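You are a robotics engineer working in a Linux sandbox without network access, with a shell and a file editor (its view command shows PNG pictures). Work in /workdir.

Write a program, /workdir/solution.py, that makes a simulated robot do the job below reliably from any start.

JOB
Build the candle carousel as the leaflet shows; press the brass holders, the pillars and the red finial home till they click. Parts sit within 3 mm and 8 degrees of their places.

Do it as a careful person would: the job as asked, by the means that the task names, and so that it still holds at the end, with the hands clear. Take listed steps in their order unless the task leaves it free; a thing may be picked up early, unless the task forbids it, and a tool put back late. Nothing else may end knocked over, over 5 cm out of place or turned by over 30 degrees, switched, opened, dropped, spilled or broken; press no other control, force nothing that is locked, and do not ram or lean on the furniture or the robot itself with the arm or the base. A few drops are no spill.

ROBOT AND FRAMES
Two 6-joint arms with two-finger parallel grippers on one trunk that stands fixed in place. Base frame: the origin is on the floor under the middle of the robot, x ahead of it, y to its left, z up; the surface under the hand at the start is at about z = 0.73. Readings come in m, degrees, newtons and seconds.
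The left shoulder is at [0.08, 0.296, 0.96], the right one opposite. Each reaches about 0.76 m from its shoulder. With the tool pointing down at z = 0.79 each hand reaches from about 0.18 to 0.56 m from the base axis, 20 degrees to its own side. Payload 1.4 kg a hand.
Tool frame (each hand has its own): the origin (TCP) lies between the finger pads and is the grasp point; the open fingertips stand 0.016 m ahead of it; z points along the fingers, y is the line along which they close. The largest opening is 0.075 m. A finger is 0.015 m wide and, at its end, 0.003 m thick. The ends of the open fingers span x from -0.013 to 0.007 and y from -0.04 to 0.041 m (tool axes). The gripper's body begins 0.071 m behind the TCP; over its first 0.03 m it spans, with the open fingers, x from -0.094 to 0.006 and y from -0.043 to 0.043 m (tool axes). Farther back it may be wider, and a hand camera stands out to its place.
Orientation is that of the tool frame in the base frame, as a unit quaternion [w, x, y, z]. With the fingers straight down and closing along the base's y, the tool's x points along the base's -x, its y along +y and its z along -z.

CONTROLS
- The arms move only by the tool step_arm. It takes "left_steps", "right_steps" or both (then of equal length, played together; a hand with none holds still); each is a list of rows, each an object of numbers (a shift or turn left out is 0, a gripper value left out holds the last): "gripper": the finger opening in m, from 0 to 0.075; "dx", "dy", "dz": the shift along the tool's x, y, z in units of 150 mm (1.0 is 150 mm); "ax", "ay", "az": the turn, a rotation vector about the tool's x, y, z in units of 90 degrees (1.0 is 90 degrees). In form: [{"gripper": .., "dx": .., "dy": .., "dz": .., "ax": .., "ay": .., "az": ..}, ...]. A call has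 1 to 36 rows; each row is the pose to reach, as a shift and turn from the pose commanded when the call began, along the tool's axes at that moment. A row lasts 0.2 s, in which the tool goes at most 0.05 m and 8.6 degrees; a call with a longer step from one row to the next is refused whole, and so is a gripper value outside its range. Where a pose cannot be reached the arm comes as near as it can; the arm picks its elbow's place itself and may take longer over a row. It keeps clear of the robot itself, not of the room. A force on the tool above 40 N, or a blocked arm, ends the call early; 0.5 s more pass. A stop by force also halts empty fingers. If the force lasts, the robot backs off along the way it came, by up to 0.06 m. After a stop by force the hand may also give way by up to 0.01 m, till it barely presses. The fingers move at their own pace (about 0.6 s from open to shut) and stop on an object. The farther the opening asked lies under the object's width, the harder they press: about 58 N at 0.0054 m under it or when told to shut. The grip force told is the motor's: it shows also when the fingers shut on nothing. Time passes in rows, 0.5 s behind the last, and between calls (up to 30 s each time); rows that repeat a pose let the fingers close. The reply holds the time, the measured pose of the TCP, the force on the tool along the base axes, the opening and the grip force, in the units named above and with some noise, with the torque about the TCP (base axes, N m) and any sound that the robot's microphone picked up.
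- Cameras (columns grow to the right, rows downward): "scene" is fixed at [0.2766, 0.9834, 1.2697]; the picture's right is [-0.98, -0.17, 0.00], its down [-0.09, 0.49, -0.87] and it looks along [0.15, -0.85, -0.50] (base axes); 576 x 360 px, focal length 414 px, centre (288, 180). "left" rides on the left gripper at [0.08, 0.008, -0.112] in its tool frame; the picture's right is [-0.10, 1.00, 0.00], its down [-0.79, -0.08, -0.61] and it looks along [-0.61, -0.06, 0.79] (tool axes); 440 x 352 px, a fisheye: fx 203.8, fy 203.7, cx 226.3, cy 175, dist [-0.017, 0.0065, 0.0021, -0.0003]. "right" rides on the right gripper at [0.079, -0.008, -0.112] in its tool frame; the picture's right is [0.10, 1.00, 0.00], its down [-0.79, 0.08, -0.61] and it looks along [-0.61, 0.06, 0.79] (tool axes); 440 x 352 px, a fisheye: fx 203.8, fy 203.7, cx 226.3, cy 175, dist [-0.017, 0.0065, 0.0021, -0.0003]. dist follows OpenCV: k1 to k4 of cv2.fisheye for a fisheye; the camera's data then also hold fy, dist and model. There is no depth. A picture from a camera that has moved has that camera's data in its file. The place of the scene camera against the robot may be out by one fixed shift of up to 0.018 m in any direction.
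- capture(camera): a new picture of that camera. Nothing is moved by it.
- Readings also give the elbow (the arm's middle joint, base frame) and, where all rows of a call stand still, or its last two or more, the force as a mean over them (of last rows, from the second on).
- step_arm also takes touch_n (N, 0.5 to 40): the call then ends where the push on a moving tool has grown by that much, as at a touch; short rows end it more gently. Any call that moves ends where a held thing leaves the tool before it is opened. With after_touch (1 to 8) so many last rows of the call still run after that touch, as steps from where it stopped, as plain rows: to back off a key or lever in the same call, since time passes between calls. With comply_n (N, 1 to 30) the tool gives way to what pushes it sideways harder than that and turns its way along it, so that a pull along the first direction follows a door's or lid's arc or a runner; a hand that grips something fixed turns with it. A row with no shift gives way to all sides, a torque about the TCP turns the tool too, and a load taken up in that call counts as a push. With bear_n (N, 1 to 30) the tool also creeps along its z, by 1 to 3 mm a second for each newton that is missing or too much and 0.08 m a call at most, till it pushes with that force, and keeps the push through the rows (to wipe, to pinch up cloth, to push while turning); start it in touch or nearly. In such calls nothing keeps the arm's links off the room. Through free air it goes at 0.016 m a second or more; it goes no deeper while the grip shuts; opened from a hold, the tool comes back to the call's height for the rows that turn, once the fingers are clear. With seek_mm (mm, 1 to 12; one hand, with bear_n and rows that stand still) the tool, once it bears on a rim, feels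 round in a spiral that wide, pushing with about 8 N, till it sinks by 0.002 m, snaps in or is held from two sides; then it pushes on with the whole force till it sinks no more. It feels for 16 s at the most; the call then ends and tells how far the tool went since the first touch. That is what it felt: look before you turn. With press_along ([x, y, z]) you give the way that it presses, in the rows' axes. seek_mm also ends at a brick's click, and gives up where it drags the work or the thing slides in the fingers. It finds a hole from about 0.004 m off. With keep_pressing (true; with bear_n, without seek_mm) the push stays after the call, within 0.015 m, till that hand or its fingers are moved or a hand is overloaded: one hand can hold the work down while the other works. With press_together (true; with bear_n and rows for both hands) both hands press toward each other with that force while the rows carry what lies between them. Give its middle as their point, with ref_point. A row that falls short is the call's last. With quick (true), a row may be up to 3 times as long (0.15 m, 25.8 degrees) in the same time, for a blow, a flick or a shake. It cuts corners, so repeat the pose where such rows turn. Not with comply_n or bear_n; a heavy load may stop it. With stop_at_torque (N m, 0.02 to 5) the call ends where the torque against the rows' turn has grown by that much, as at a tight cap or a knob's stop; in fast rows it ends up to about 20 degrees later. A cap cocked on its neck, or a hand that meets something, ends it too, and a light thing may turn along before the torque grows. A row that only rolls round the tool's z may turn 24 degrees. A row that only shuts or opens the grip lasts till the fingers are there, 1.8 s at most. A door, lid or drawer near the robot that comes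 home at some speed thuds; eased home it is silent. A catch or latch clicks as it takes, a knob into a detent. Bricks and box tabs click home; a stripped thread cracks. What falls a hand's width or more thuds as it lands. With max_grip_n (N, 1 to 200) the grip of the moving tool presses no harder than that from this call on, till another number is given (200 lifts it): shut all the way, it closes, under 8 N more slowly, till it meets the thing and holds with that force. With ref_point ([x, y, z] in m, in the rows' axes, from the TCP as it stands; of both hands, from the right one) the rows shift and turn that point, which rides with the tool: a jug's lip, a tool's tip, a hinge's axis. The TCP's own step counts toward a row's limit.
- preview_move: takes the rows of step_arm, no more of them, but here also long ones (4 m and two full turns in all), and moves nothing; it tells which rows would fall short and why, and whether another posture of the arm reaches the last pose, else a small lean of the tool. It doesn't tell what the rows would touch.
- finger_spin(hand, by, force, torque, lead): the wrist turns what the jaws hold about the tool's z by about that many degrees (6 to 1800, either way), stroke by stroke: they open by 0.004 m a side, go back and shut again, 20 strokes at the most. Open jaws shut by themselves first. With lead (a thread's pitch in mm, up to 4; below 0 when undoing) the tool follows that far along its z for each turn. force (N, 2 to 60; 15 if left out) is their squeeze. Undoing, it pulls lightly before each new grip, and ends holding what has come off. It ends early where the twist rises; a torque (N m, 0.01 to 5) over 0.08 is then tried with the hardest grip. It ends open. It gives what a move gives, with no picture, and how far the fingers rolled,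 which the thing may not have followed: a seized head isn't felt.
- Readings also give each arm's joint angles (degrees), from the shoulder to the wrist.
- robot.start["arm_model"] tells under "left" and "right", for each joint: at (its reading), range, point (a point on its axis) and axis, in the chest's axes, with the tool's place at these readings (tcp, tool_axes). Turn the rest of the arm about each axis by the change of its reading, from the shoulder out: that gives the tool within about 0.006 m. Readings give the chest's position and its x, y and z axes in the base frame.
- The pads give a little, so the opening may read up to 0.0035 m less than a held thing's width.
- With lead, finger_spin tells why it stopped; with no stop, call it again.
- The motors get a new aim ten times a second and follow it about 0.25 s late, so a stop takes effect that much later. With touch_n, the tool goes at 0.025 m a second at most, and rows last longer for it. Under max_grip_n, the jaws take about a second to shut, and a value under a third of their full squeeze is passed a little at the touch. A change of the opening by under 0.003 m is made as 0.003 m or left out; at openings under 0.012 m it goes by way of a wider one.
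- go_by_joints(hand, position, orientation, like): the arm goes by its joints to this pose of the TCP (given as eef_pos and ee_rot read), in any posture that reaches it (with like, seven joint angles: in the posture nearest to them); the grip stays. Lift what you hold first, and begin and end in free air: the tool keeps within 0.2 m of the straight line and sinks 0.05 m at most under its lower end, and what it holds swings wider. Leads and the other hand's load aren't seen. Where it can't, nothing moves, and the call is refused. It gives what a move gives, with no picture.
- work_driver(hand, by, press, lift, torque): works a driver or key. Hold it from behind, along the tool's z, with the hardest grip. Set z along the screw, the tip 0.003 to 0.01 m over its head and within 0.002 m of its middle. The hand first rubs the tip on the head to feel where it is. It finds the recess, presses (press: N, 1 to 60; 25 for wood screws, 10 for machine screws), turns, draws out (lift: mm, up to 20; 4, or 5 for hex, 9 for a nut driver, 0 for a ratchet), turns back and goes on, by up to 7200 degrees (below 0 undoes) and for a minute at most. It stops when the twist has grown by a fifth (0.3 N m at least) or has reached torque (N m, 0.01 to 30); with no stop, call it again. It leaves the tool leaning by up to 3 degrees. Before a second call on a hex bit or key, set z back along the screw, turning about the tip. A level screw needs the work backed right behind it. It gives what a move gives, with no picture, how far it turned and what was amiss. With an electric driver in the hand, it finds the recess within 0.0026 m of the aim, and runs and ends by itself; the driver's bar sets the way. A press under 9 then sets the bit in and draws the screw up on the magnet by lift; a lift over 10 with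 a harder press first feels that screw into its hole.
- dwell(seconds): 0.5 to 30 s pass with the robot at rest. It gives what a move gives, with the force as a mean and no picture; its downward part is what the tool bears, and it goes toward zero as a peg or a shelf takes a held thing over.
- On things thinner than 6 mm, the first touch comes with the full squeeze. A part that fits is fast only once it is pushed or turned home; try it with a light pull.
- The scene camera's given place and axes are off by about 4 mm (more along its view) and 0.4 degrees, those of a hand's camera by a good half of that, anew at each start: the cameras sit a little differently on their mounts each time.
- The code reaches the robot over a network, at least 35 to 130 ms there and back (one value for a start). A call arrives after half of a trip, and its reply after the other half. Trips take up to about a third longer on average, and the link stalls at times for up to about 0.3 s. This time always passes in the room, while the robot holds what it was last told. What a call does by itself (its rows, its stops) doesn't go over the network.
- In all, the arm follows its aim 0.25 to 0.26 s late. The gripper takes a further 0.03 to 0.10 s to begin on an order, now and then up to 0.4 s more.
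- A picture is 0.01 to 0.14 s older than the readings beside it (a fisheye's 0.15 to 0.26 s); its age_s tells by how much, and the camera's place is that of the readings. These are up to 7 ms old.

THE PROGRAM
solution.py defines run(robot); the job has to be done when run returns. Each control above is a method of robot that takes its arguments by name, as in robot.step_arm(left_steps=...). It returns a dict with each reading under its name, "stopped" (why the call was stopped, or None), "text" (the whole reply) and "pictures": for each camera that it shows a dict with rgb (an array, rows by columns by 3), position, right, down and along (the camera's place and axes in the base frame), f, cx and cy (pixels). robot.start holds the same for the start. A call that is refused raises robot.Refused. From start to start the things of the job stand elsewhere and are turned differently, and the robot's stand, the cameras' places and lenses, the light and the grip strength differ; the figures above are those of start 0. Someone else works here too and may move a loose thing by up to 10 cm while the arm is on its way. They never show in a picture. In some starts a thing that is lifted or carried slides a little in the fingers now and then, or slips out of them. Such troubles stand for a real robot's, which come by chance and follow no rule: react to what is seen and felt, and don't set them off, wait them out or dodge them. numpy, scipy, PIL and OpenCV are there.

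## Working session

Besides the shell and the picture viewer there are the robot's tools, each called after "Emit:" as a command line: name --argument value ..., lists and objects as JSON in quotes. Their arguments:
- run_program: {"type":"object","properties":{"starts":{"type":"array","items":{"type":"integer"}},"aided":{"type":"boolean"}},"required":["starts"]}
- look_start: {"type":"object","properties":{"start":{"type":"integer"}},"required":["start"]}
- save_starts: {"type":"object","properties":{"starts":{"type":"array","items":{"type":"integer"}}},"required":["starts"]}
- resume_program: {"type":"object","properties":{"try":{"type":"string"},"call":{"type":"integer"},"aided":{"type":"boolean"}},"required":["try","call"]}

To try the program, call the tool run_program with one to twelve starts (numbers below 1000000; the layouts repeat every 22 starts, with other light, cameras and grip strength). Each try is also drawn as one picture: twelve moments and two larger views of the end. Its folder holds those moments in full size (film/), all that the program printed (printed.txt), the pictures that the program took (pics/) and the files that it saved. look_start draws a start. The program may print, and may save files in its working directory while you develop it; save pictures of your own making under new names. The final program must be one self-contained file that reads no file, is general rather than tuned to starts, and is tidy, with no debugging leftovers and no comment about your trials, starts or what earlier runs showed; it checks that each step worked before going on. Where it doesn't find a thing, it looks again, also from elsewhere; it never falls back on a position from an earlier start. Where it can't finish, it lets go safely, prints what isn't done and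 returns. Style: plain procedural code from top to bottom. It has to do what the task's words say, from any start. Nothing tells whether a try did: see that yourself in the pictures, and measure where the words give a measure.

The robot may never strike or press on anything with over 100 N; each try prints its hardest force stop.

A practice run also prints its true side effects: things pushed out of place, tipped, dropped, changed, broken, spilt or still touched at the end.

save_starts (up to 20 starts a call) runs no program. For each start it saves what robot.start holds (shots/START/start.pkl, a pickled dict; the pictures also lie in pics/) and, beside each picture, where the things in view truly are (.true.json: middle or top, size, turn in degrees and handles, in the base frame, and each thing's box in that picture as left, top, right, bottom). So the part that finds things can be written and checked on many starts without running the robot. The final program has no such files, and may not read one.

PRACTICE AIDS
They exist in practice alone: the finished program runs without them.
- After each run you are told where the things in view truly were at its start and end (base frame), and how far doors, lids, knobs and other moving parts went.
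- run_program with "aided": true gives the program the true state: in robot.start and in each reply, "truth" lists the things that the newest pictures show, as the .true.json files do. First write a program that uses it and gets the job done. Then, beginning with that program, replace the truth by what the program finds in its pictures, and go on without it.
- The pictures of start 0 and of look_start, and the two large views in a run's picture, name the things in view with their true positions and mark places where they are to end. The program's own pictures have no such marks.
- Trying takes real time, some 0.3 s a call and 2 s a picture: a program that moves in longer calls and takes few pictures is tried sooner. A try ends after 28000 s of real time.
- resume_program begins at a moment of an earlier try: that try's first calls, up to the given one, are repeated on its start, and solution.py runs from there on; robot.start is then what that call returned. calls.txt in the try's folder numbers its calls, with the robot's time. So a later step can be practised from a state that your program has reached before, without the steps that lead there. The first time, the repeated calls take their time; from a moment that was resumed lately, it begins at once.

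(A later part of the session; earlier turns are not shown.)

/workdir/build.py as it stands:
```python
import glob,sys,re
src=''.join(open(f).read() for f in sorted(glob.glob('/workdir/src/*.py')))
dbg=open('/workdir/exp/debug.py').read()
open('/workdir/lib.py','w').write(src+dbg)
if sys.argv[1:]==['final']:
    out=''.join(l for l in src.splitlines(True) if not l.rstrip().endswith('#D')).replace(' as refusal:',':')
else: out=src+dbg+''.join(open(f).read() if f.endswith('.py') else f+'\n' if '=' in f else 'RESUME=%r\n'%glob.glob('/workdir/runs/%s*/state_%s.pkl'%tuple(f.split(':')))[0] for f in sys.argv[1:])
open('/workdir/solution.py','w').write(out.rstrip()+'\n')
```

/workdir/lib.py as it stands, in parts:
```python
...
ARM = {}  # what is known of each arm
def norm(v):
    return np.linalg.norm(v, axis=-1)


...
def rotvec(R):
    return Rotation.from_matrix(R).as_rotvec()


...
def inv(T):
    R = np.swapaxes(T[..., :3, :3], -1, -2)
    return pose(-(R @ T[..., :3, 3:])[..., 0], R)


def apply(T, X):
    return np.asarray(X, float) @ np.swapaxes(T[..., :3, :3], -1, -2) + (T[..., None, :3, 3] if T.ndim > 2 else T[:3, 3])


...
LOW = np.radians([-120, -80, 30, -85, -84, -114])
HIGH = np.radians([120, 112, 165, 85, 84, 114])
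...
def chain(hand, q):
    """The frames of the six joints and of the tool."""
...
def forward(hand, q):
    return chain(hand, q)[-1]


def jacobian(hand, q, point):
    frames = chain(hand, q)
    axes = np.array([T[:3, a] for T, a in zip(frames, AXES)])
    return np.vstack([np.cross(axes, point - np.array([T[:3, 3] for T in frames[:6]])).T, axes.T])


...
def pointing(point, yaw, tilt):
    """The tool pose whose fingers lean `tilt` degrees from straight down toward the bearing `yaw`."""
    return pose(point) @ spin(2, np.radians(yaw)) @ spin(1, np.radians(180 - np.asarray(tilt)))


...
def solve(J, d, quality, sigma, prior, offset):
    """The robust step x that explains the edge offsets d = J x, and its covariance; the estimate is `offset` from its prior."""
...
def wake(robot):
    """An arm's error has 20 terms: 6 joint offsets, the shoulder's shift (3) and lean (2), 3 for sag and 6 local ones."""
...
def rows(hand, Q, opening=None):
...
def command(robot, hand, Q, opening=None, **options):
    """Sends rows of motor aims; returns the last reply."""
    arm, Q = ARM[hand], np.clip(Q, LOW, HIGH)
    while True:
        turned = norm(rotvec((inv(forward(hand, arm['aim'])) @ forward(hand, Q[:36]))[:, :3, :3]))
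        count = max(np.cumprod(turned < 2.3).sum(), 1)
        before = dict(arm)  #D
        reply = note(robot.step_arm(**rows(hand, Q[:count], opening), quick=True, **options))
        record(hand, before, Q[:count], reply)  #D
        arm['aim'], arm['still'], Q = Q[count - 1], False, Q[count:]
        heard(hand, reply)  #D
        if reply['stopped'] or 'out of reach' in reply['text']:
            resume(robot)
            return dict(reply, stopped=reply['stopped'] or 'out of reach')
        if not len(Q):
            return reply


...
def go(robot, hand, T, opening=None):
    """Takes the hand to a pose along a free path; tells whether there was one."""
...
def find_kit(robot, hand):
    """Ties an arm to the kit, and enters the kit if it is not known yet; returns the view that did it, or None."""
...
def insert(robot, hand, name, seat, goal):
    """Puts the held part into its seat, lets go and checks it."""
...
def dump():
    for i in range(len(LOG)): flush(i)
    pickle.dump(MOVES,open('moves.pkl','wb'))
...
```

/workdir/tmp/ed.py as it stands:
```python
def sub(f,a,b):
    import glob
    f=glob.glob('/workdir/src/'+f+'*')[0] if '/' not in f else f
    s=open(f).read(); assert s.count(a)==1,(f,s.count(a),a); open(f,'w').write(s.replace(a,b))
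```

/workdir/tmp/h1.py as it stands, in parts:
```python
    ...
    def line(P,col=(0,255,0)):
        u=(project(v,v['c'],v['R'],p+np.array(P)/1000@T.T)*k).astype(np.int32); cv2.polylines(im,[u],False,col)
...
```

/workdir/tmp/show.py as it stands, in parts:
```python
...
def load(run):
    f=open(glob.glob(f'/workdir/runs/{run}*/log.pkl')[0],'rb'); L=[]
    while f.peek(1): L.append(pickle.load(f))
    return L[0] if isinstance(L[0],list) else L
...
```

View /workdir/tmp/a.png

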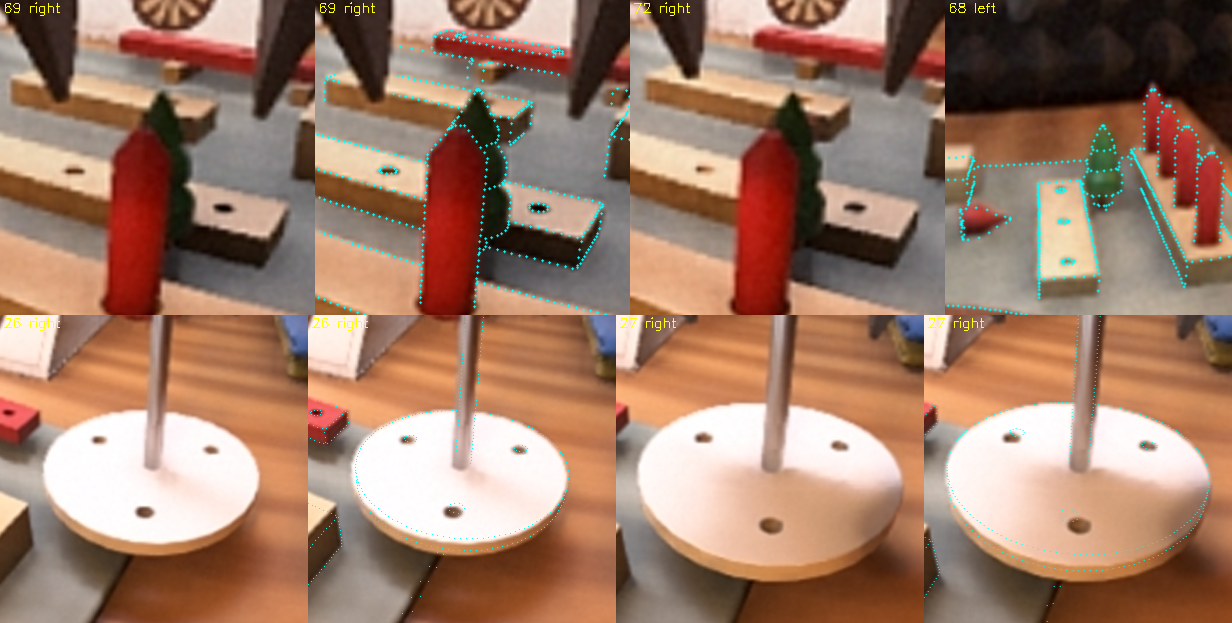

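```bash
cd /workdir && cat > tmp/plot.py <<'E'
import cv2,numpy as np
def scat(x,y,c=None,title='',W=210,H=230):
    im=np.full((H,W,3),255,np.uint8); x,y=np.asarray(x,float),np.asarray(y,float)
    x0,x1,y0,y1=x.min(),x.max()+1e-9,y.min(),y.max()+1e-9
    X=lambda v:int(8+(v-x0)/(x1-x0)*(W-16)); Y=lambda v:int(H-16-(v-y0)/(y1-y0)*(H-36))
    cv2.line(im,(X(0),0),(X(0),H),(200,)*3); cv2.line(im,(0,Y(0)),(W,Y(0)),(200,)*3); cv2.rectangle(im,(0,0),(W-1,H-1),(0,0,0))
    for i in range(len(x)): cv2.circle(im,(X(x[i]),Y(y[i])),2,[(200,0,0),(0,0,220),(0,150,0),(0,0,0)][0 if c is None else int(c[i])],-1)
    cv2.putText(im,'%s y%.1f..%.1f'%(title,y0,y1),(3,12),0,.4,(0,0,0)); cv2.putText(im,'x %.1f..%.1f'%(x0,x1),(3,H-3),0,.4,(0,0,0)); return im
def grid(rows): cv2.imwrite('/workdir/tmp/a.png',np.vstack([np.hstack(r) for r in rows]))
E
cat > tmp/m3.py <<'E'
import pickle,numpy as np; from plot import *
D=np.degrees; R=pickle.load(open('drives.pkl','rb')); rows=[[],[],[]]
S=[m for m in R if m['run']=='026_start28' and m['hand']=='left']
for j in range(6):
    d=np.array([D(m['q1']-m['q0'])[j] for m in S]); e=np.array([D(m['Q'][-1]-m['q1'])[j] for m in S]); g=np.array([m['g'][j] for m in S]); go=np.array([m['tags'][1]=='go' for m in S])
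    v=np.array([D(m['Q'][-1]-m['Q'][-2])[j] for m in S])
    rows[0].append(scat(np.arcsinh(d),e,go,'j%d lag|move'%(j+1))); rows[1].append(scat(np.arcsinh(10*v),e,go,'lag|last step')); k=np.abs(d)>1; rows[2].append(scat(g[k],e[k],go[k],'lag|grav'))
grid(rows)
E
cd tmp && python m3.py
```

```text
(no output)
```

View /workdir/tmp/a.png

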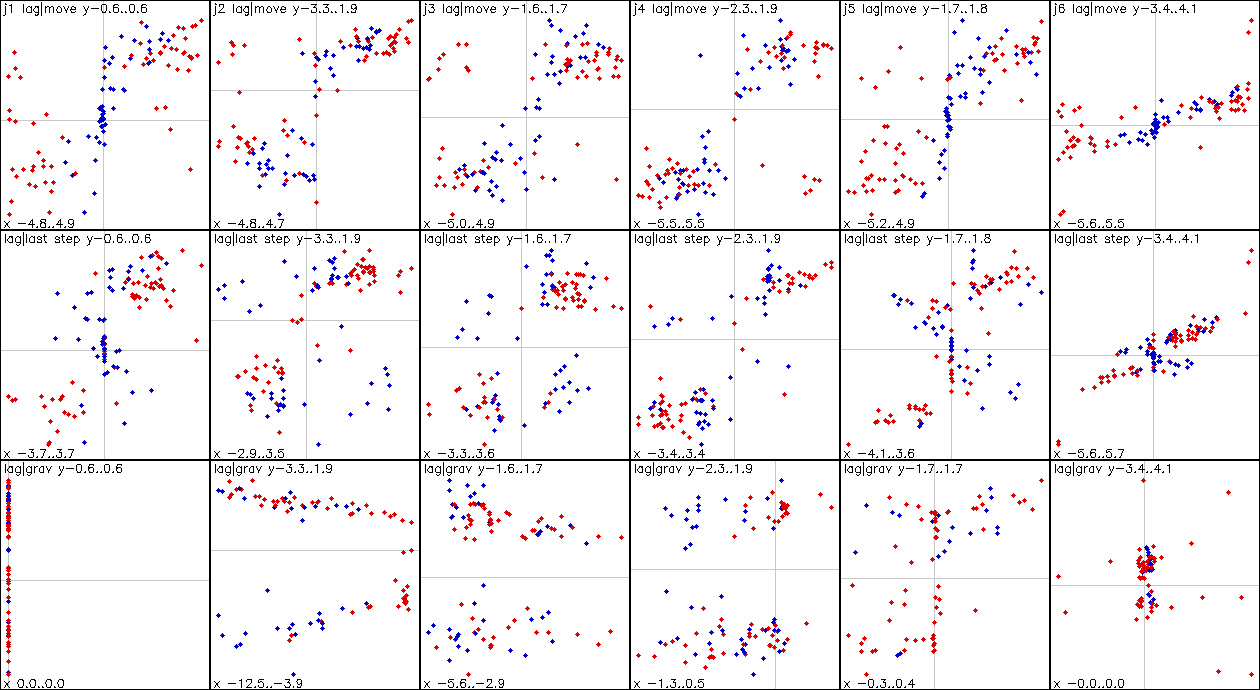

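```bash
cd /workdir/tmp && cat > m4.py <<'E'
import pickle,numpy as np
np.set_printoptions(precision=2,suppress=True,linewidth=200)
D=np.degrees; R=pickle.load(open('drives.pkl','rb'))
for run in sorted({m['run'] for m in R}):
  for h in ('left','right'):
    S=[m for m in R if m['run']==run and m['hand']==h and m['tags'][1]=='go']
    if len(S)<14: continue
    out=''
    for j in range(6):
        v=np.array([D(m['Q'][-1]-m['Q'][-3])[j] for m in S]); e=np.array([D(m['Q'][-1]-m['q1'])[j] for m in S]); g=np.array([m['g'][j] for m in S]); k=(np.abs(v)>.6)&(np.sign(v)==np.sign(e))&(np.abs(e)<3.5)
        w=np.sign(v); g0=[0,8,4.5,.5,0,0][j]
        A=np.column_stack([w,np.ones(len(w))]+([w*(np.abs(g)-g0),g+g0] if j in(1,2,3) else []))[k]
        x=np.linalg.solve(A.T@A+np.diag([0,0,.5,.5][:A.shape[1]])+1e-6*np.eye(A.shape[1]),A.T@e[k]); out+=' |'+' '.join('%.2f'%a for a in x)+' ~%.2f'%np.std(e[k]-A@x)
    print(run[-2:],h[0],out)
E
python m4.py
```

```text
24 l  |0.57 -0.03 ~0.15 |1.63 -0.33 0.16 0.06 ~0.13 |1.13 -0.13 0.11 -0.11 ~0.19 |1.42 -0.13 -0.23 -0.20 ~0.26 |1.18 0.02 ~0.08 |0.81 0.20 ~0.15
24 r  |0.46 0.07 ~0.12 |1.48 -0.18 0.10 -0.01 ~0.16 |1.04 -0.09 -0.01 -0.06 ~0.17 |1.23 -0.13 0.20 0.20 ~0.21 |1.23 0.15 ~0.16 |1.05 0.07 ~0.23
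26 l  |0.45 -0.02 ~0.16 |1.86 -0.67 0.22 0.12 ~0.09 |0.93 -0.16 0.01 0.07 ~0.25 |1.20 -0.11 -0.02 0.01 ~0.31 |1.14 0.07 ~0.10 |1.05 0.02 ~0.28
26 r  |0.49 -0.10 ~0.06 |1.72 -0.19 0.11 0.03 ~0.10 |1.09 -0.37 0.04 -0.04 ~0.31 |1.27 0.06 0.32 0.29 ~0.24 |1.25 -0.05 ~0.24 |1.12 0.34 ~0.36
28 l  |0.41 0.02 ~0.12 |1.62 -0.42 0.13 0.04 ~0.14 |0.95 -0.02 0.05 -0.12 ~0.19 |1.53 -0.10 0.23 -0.02 ~0.22 |1.28 -0.02 ~0.28 |1.15 -0.17 ~0.62
28 r  |0.38 0.02 ~0.11 |1.49 -0.20 0.12 0.05 ~0.16 |1.12 -0.18 -0.03 -0.17 ~0.21 |1.15 -0.13 0.30 0.11 ~0.22 |1.30 -0.02 ~0.35 |1.18 0.00 ~0.58
29 l  |0.51 -0.04 ~0.13 |1.68 -0.51 0.17 0.07 ~0.06 |1.24 -0.14 0.02 -0.02 ~0.18 |1.51 -0.19 -0.14 -0.14 ~0.25 |1.23 0.04 ~0.09 |0.88 -0.12 ~0.12
29 r  |0.40 -0.01 ~0.08 |1.33 -0.14 0.05 -0.05 ~0.21 |1.26 0.15 -0.02 0.02 ~0.85 |0.62 -0.62 0.08 0.02 ~0.26 |1.08 -0.04 ~0.10 |0.86 0.09 ~0.17
30 l  |0.33 0.04 ~0.14 |1.23 -0.10 0.01 0.01 ~0.14 |1.08 -0.16 0.15 -0.04 ~0.38 |1.57 -0.10 0.11 0.08 ~0.22 |0.97 -0.01 ~0.12 |0.81 -0.04 ~0.17
30 r  |0.39 0.04 ~0.10 |1.90 -0.35 -0.00 0.00 ~0.16 |0.82 0.33 -0.14 0.14 ~0.20 |1.30 -0.38 -0.26 0.15 ~0.19 |1.28 -0.04 ~0.15 |0.91 0.06 ~0.22
31 r  |0.40 -0.03 ~0.11 |1.44 -0.22 0.11 -0.03 ~0.06 |0.91 -0.11 0.35 0.06 ~0.23 |1.68 -0.03 0.24 -0.11 ~0.21 |1.19 -0.16 ~0.00 |0.82 -0.01 ~0.10
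35 l  |0.45 -0.01 ~0.03 |1.46 -0.20 0.12 0.02 ~0.13 |0.79 0.30 -0.12 0.12 ~0.18 |1.09 -0.18 0.05 0.13 ~0.24 |1.30 0.00 ~0.22 |1.29 -0.25 ~0.50
35 r  |0.38 0.03 ~0.12 |1.26 -0.06 0.06 -0.04 ~0.21 |1.15 -0.13 0.06 0.21 ~0.31 |1.27 0.17 0.71 0.43 ~0.32 |1.49 -0.01 ~0.07 |0.73 -0.06 ~0.17
41 l  |0.44 -0.00 ~0.05 |1.77 -0.21 0.08 0.08 ~0.17 |1.36 -0.18 0.04 0.04 ~0.12 |1.34 -0.21 0.04 0.04 ~0.24 |1.23 0.07 ~0.07 |0.74 0.02 ~0.10
41 r  |0.34 0.09 ~0.05 |1.52 -0.21 0.14 0.02 ~0.16 |1.00 -0.22 0.04 -0.05 ~0.27 |1.03 -0.21 0.08 0.32 ~0.20 |1.37 0.39 ~0.16 |1.21 -0.02 ~0.39
```

```bash
cd /workdir && cat > exp/e10.py <<'E'
def grav(h,q):
    F=chain(h,q); t=np.zeros(6)
    for m,p,n in ((1.4,(F[1][:3,3]+F[2][:3,3])/2,2),(1.0,(F[2][:3,3]+F[3][:3,3])/2,3),(.45,F[4][:3,3],4),(1.0,apply(F[6],(-.035,0,-.11)),6)):
        t[:n]+=m*9.81*jacobian(h,q,p)[2,:n]
    return t
def run(robot):
    NOW['file']=open('trace.txt','w'); wake(robot); find_kit(robot,'left'); h='left'; a=ARM[h]; out=[]
    for P,tilt in (((.36,.25,.86),0),((.58,.2,.86),40)):
        print(go(robot,h,pointing(P,-15,tilt)))
        g=grav(h,a['q']); L=rad([.42,.6+.12*abs(g[1]),1.05,1.3,1.2,.9]); sag=rad([0,.035*g[1],.025*g[2],.25*g[3],0,0]); home=a['q'].copy()
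        for pat in ([1,-1],[1,1,-1,-1]):
            for A in np.arange(1,4.1,.25) if len(pat)==2 else np.arange(.8,2.5,.15):
                for s in (1,-1):
                    for last in (1,-1):
                        q0=a['q']; tgt=home+rad(.4)*(s if last==1 else s)*last
                        Q=[tgt+sag+s*pat[i%len(pat)]*A*L for i in range(8)]+[tgt+sag]
                        command(robot,h,np.array(Q)); out.append((tilt,len(pat),A,s,last,D(q0-tgt),D(a['q']-tgt)))
    pickle.dump(out,open('out.pkl','wb'))
E
python build.py exp/e10.py
```

```text
(no output)
```

Emit:
run_program --starts '[6]'

```text
start 6: the program crashed; ended at 97 s after 45 calls; force stops 0; side effects: none; picture: runs/027_start6/film.png
truly, at the start (base frame, m): carousel base middle [0.475, 0.07, 0.757], turned -90.0 degrees; small candle middle [0.33, -0.1, 0.774], turned -90.0 degrees; small candle middle [0.33, -0.16, 0.774], turned -90.0 degrees; small candle middle [0.33, -0.22, 0.774], turned -90.0 degrees; small candle middle [0.33, -0.28, 0.774], turned -90.0 degrees; white turntable middle [0.5, -0.26, 0.837], turned -90.0 degrees; wooden fir middle [0.277, -0.197, 0.76], turned 24.0 degrees; wooden fir middle [0.286, -0.026, 0.772], turned -75.0 degrees; wooden fir middle [0.455, -0.177, 0.772], turned -54.0 degrees; red crossbar middle [0.593, -0.17, 0.759], turned -90.0 degrees; fan wheel middle [0.561, 0.412, 0.757], turned 18.0 degrees; turned pillar middle [0.5, -0.095, 0.815], turned -90.0 degrees; turned pillar middle [0.5, -0.16, 0.815], turned -90.0 degrees; brass candle holder middle [0.294, 0.172, 0.756], turned 8.0 degrees; brass candle holder middle [0.3, 0.467, 0.756], turned -169.0 degrees; brass candle holder middle [0.379, 0.338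, 0.756], turned -78.0 degrees
truly, at the end (base frame, m): carousel base middle [0.475, 0.07, 0.757], turned -90.0 degrees; small candle middle [0.33, -0.1, 0.774], turned -90.0 degrees; small candle middle [0.33, -0.16, 0.774], turned -90.0 degrees; small candle middle [0.33, -0.22, 0.774], turned -90.0 degrees; small candle middle [0.33, -0.28, 0.774], turned -90.0 degrees; white turntable middle [0.5, -0.26, 0.837], turned -90.0 degrees; wooden fir middle [0.277, -0.197, 0.76], turned 24.0 degrees; wooden fir middle [0.286, -0.026, 0.772], turned -75.0 degrees; wooden fir middle [0.455, -0.177, 0.772], turned -54.0 degrees; red crossbar middle [0.593, -0.17, 0.759], turned -90.0 degrees; fan wheel middle [0.561, 0.412, 0.757], turned 18.0 degrees; turned pillar middle [0.5, -0.095, 0.815], turned -90.0 degrees; turned pillar middle [0.5, -0.16, 0.815], turned -90.0 degrees; brass candle holder middle [0.294, 0.172, 0.756], turned 8.0 degrees; brass candle holder middle [0.3, 0.467, 0.756], turned -169.0 degrees; brass candle holder middle [0.379, 0.338, 0.756], turned -78.0 degrees
True
Traceback (most recent call last):
  File "solution.py", line 2030, in run
    command(robot,h,np.array(Q)); out.append((tilt,len(pat),A,s,last,D(q0-tgt),D(a['q']-tgt)))
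    ~~~~~~~^^^^^^^^^^^^^^^^^^^^^
  File "solution.py", line 913, in command
    reply = note(robot.step_arm(**rows(hand, Q[:count], opening), quick=True, **options))
                 ~~~~~~~~~~~~~~^^^^^^^^^^^^^^^^^^^^^^^^^^^^^^^^^^^^^^^^^^^^^^^^^^^^^^^^^
Refused: row 2 steps farther than a row can; nothing moved
```

```bash
cd /workdir && python - <<'E'
import sys; sys.path.insert(0,'tmp')
from ed import sub
sub('50','''    arm, Q = ARM[hand], np.clip(Q, LOW, HIGH)
    while True:
''','''    arm, Q = ARM[hand], np.clip(Q, LOW, HIGH)
    steps = inv(forward(hand, np.vstack([arm['aim'], Q[:-1]]))) @ forward(hand, Q)
    counts = np.maximum(norm(steps[:, :3, 3]) / .13, norm(rotvec(steps[:, :3, :3])) / .41).astype(int) + 1
    Q = np.vstack([np.linspace(a, b, n + 1)[1:] for a, b, n in zip([arm['aim'], *Q], Q, counts)])
    while True:
''')
sub('exp/e10.py','*A*L for','*A*L*[1,1,-1,1,1,1] for')
sub('exp/e10.py','np.arange(1,4.1,.25)','np.arange(1,3.6,.25)')
E
python build.py exp/e10.py
```

```text
(no output)
```

Emit:
resume_program --try "027_start6" --call 2

```text
start 6: the program ran to its end; ended at 464 s after 194 calls; force stops 0; side effects: none; picture: runs/028_start6/film.png
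truly, at the start (base frame, m): carousel base middle [0.475, 0.07, 0.757], turned -90.0 degrees; small candle middle [0.33, -0.1, 0.774], turned -90.0 degrees; small candle middle [0.33, -0.16, 0.774], turned -90.0 degrees; small candle middle [0.33, -0.22, 0.774], turned -90.0 degrees; small candle middle [0.33, -0.28, 0.774], turned -90.0 degrees; white turntable middle [0.5, -0.26, 0.837], turned -90.0 degrees; wooden fir middle [0.277, -0.197, 0.76], turned 24.0 degrees; wooden fir middle [0.286, -0.026, 0.772], turned -75.0 degrees; wooden fir middle [0.455, -0.177, 0.772], turned -54.0 degrees; red crossbar middle [0.593, -0.17, 0.759], turned -90.0 degrees; fan wheel middle [0.561, 0.412, 0.757], turned 18.0 degrees; turned pillar middle [0.5, -0.095, 0.815], turned -90.0 degrees; turned pillar middle [0.5, -0.16, 0.815], turned -90.0 degrees; brass candle holder middle [0.294, 0.172, 0.756], turned 8.0 degrees; brass candle holder middle [0.3, 0.467, 0.756], turned -169.0 degrees; brass candle holder middle [0.379, 0.338, 0.756], turned -78.0 degrees
truly, at the end (base frame, m): carousel base middle [0.475, 0.07, 0.757], turned -90.0 degrees; small candle middle [0.33, -0.1, 0.774], turned -90.0 degrees; small candle middle [0.33, -0.16, 0.774], turned -90.0 degrees; small candle middle [0.33, -0.22, 0.774], turned -90.0 degrees; small candle middle [0.33, -0.28, 0.774], turned -90.0 degrees; white turntable middle [0.5, -0.26, 0.837], turned -90.0 degrees; wooden fir middle [0.277, -0.197, 0.76], turned 24.0 degrees; wooden fir middle [0.286, -0.026, 0.772], turned -75.0 degrees; wooden fir middle [0.455, -0.177, 0.772], turned -54.0 degrees; red crossbar middle [0.593, -0.17, 0.759], turned -90.0 degrees; fan wheel middle [0.561, 0.412, 0.757], turned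 18.0 degrees; turned pillar middle [0.5, -0.095, 0.815], turned -90.0 degrees; turned pillar middle [0.5, -0.16, 0.815], turned -90.0 degrees; brass candle holder middle [0.294, 0.172, 0.756], turned 8.0 degrees; brass candle holder middle [0.3, 0.467, 0.756], turned -169.0 degrees; brass candle holder middle [0.379, 0.338, 0.756], turned -78.0 degrees
True
True
```

```bash
cd /workdir; ls; ls src exp tmp runs | head -150; wc -l src/*
```

```text
build.py
dev
exp
lib.py
pics
runs
shots
solution.py
src
start0
tmp
exp:
common.py
debug.py
e1.py
e10.py
e2.py
e3.py
e4.py
e5.py
e6.py
e7.py
e8.py
e9.py
full.py
modes.py
steps.py

runs:
002_start1
004_start0
005_start6
006_start6
007_start6
008_start6
009_start6
009_start7
010_start6
011_start6
012_start6
013_start6
014_start2
014_start7
015_start6
016_start6
017_start6
018_start6
019_start6
020_start1
020_start10
020_start11
020_start19
020_start21
020_start4
021_start10
022_start6
023_start6
024_start2
024_start6
024_start7
025_start7
026_start22
026_start23
026_start24
026_start25
026_start26
026_start28
026_start29
026_start30
026_start31
026_start32
026_start35
026_start41
027_start6
028_start6

src:
10_math.py
20_model.py
30_vision.py
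40_space.py
50_arm.py
60_watch.py
70_find.py
72_seek.py
80_plan.py
85_handle.py
87_turn.py
90_run.py

tmp:
a.png
b.png
body.py
c.png
crops.py
d1.py
d2.py
d3.py
d4.py
drives.pkl
e1.py
ed.py
f1.py
f2.py
f3.py
fake.py
fl.pkl
fl.py
fl2.py
h1.py
k1.py
kin0.py
lay.py
m1.py
m2.py
m3.py
m4.py
mont.py
p1.py
p2.py
p3.py
plan.py
plot.py
q1.py
q2.py
q3.py
q4.py
r2.py
rect.py
s1.py
s2.py
s3.py
s4.py
shape.py
show.py
snaps.py
t1.py
t2.py
t3.py
t4.py
t5.py
t6.py
tr.sh
truth.py
v1.py
w1.py
world.py
  151 src/10_math.py
  100 src/20_model.py
  295 src/30_vision.py
  162 src/40_space.py
  300 src/50_arm.py
   39 src/60_watch.py
   79 src/70_find.py
  229 src/72_seek.py
  128 src/80_plan.py
  315 src/85_handle.py
   58 src/87_turn.py
  101 src/90_run.py
 1957 total
```

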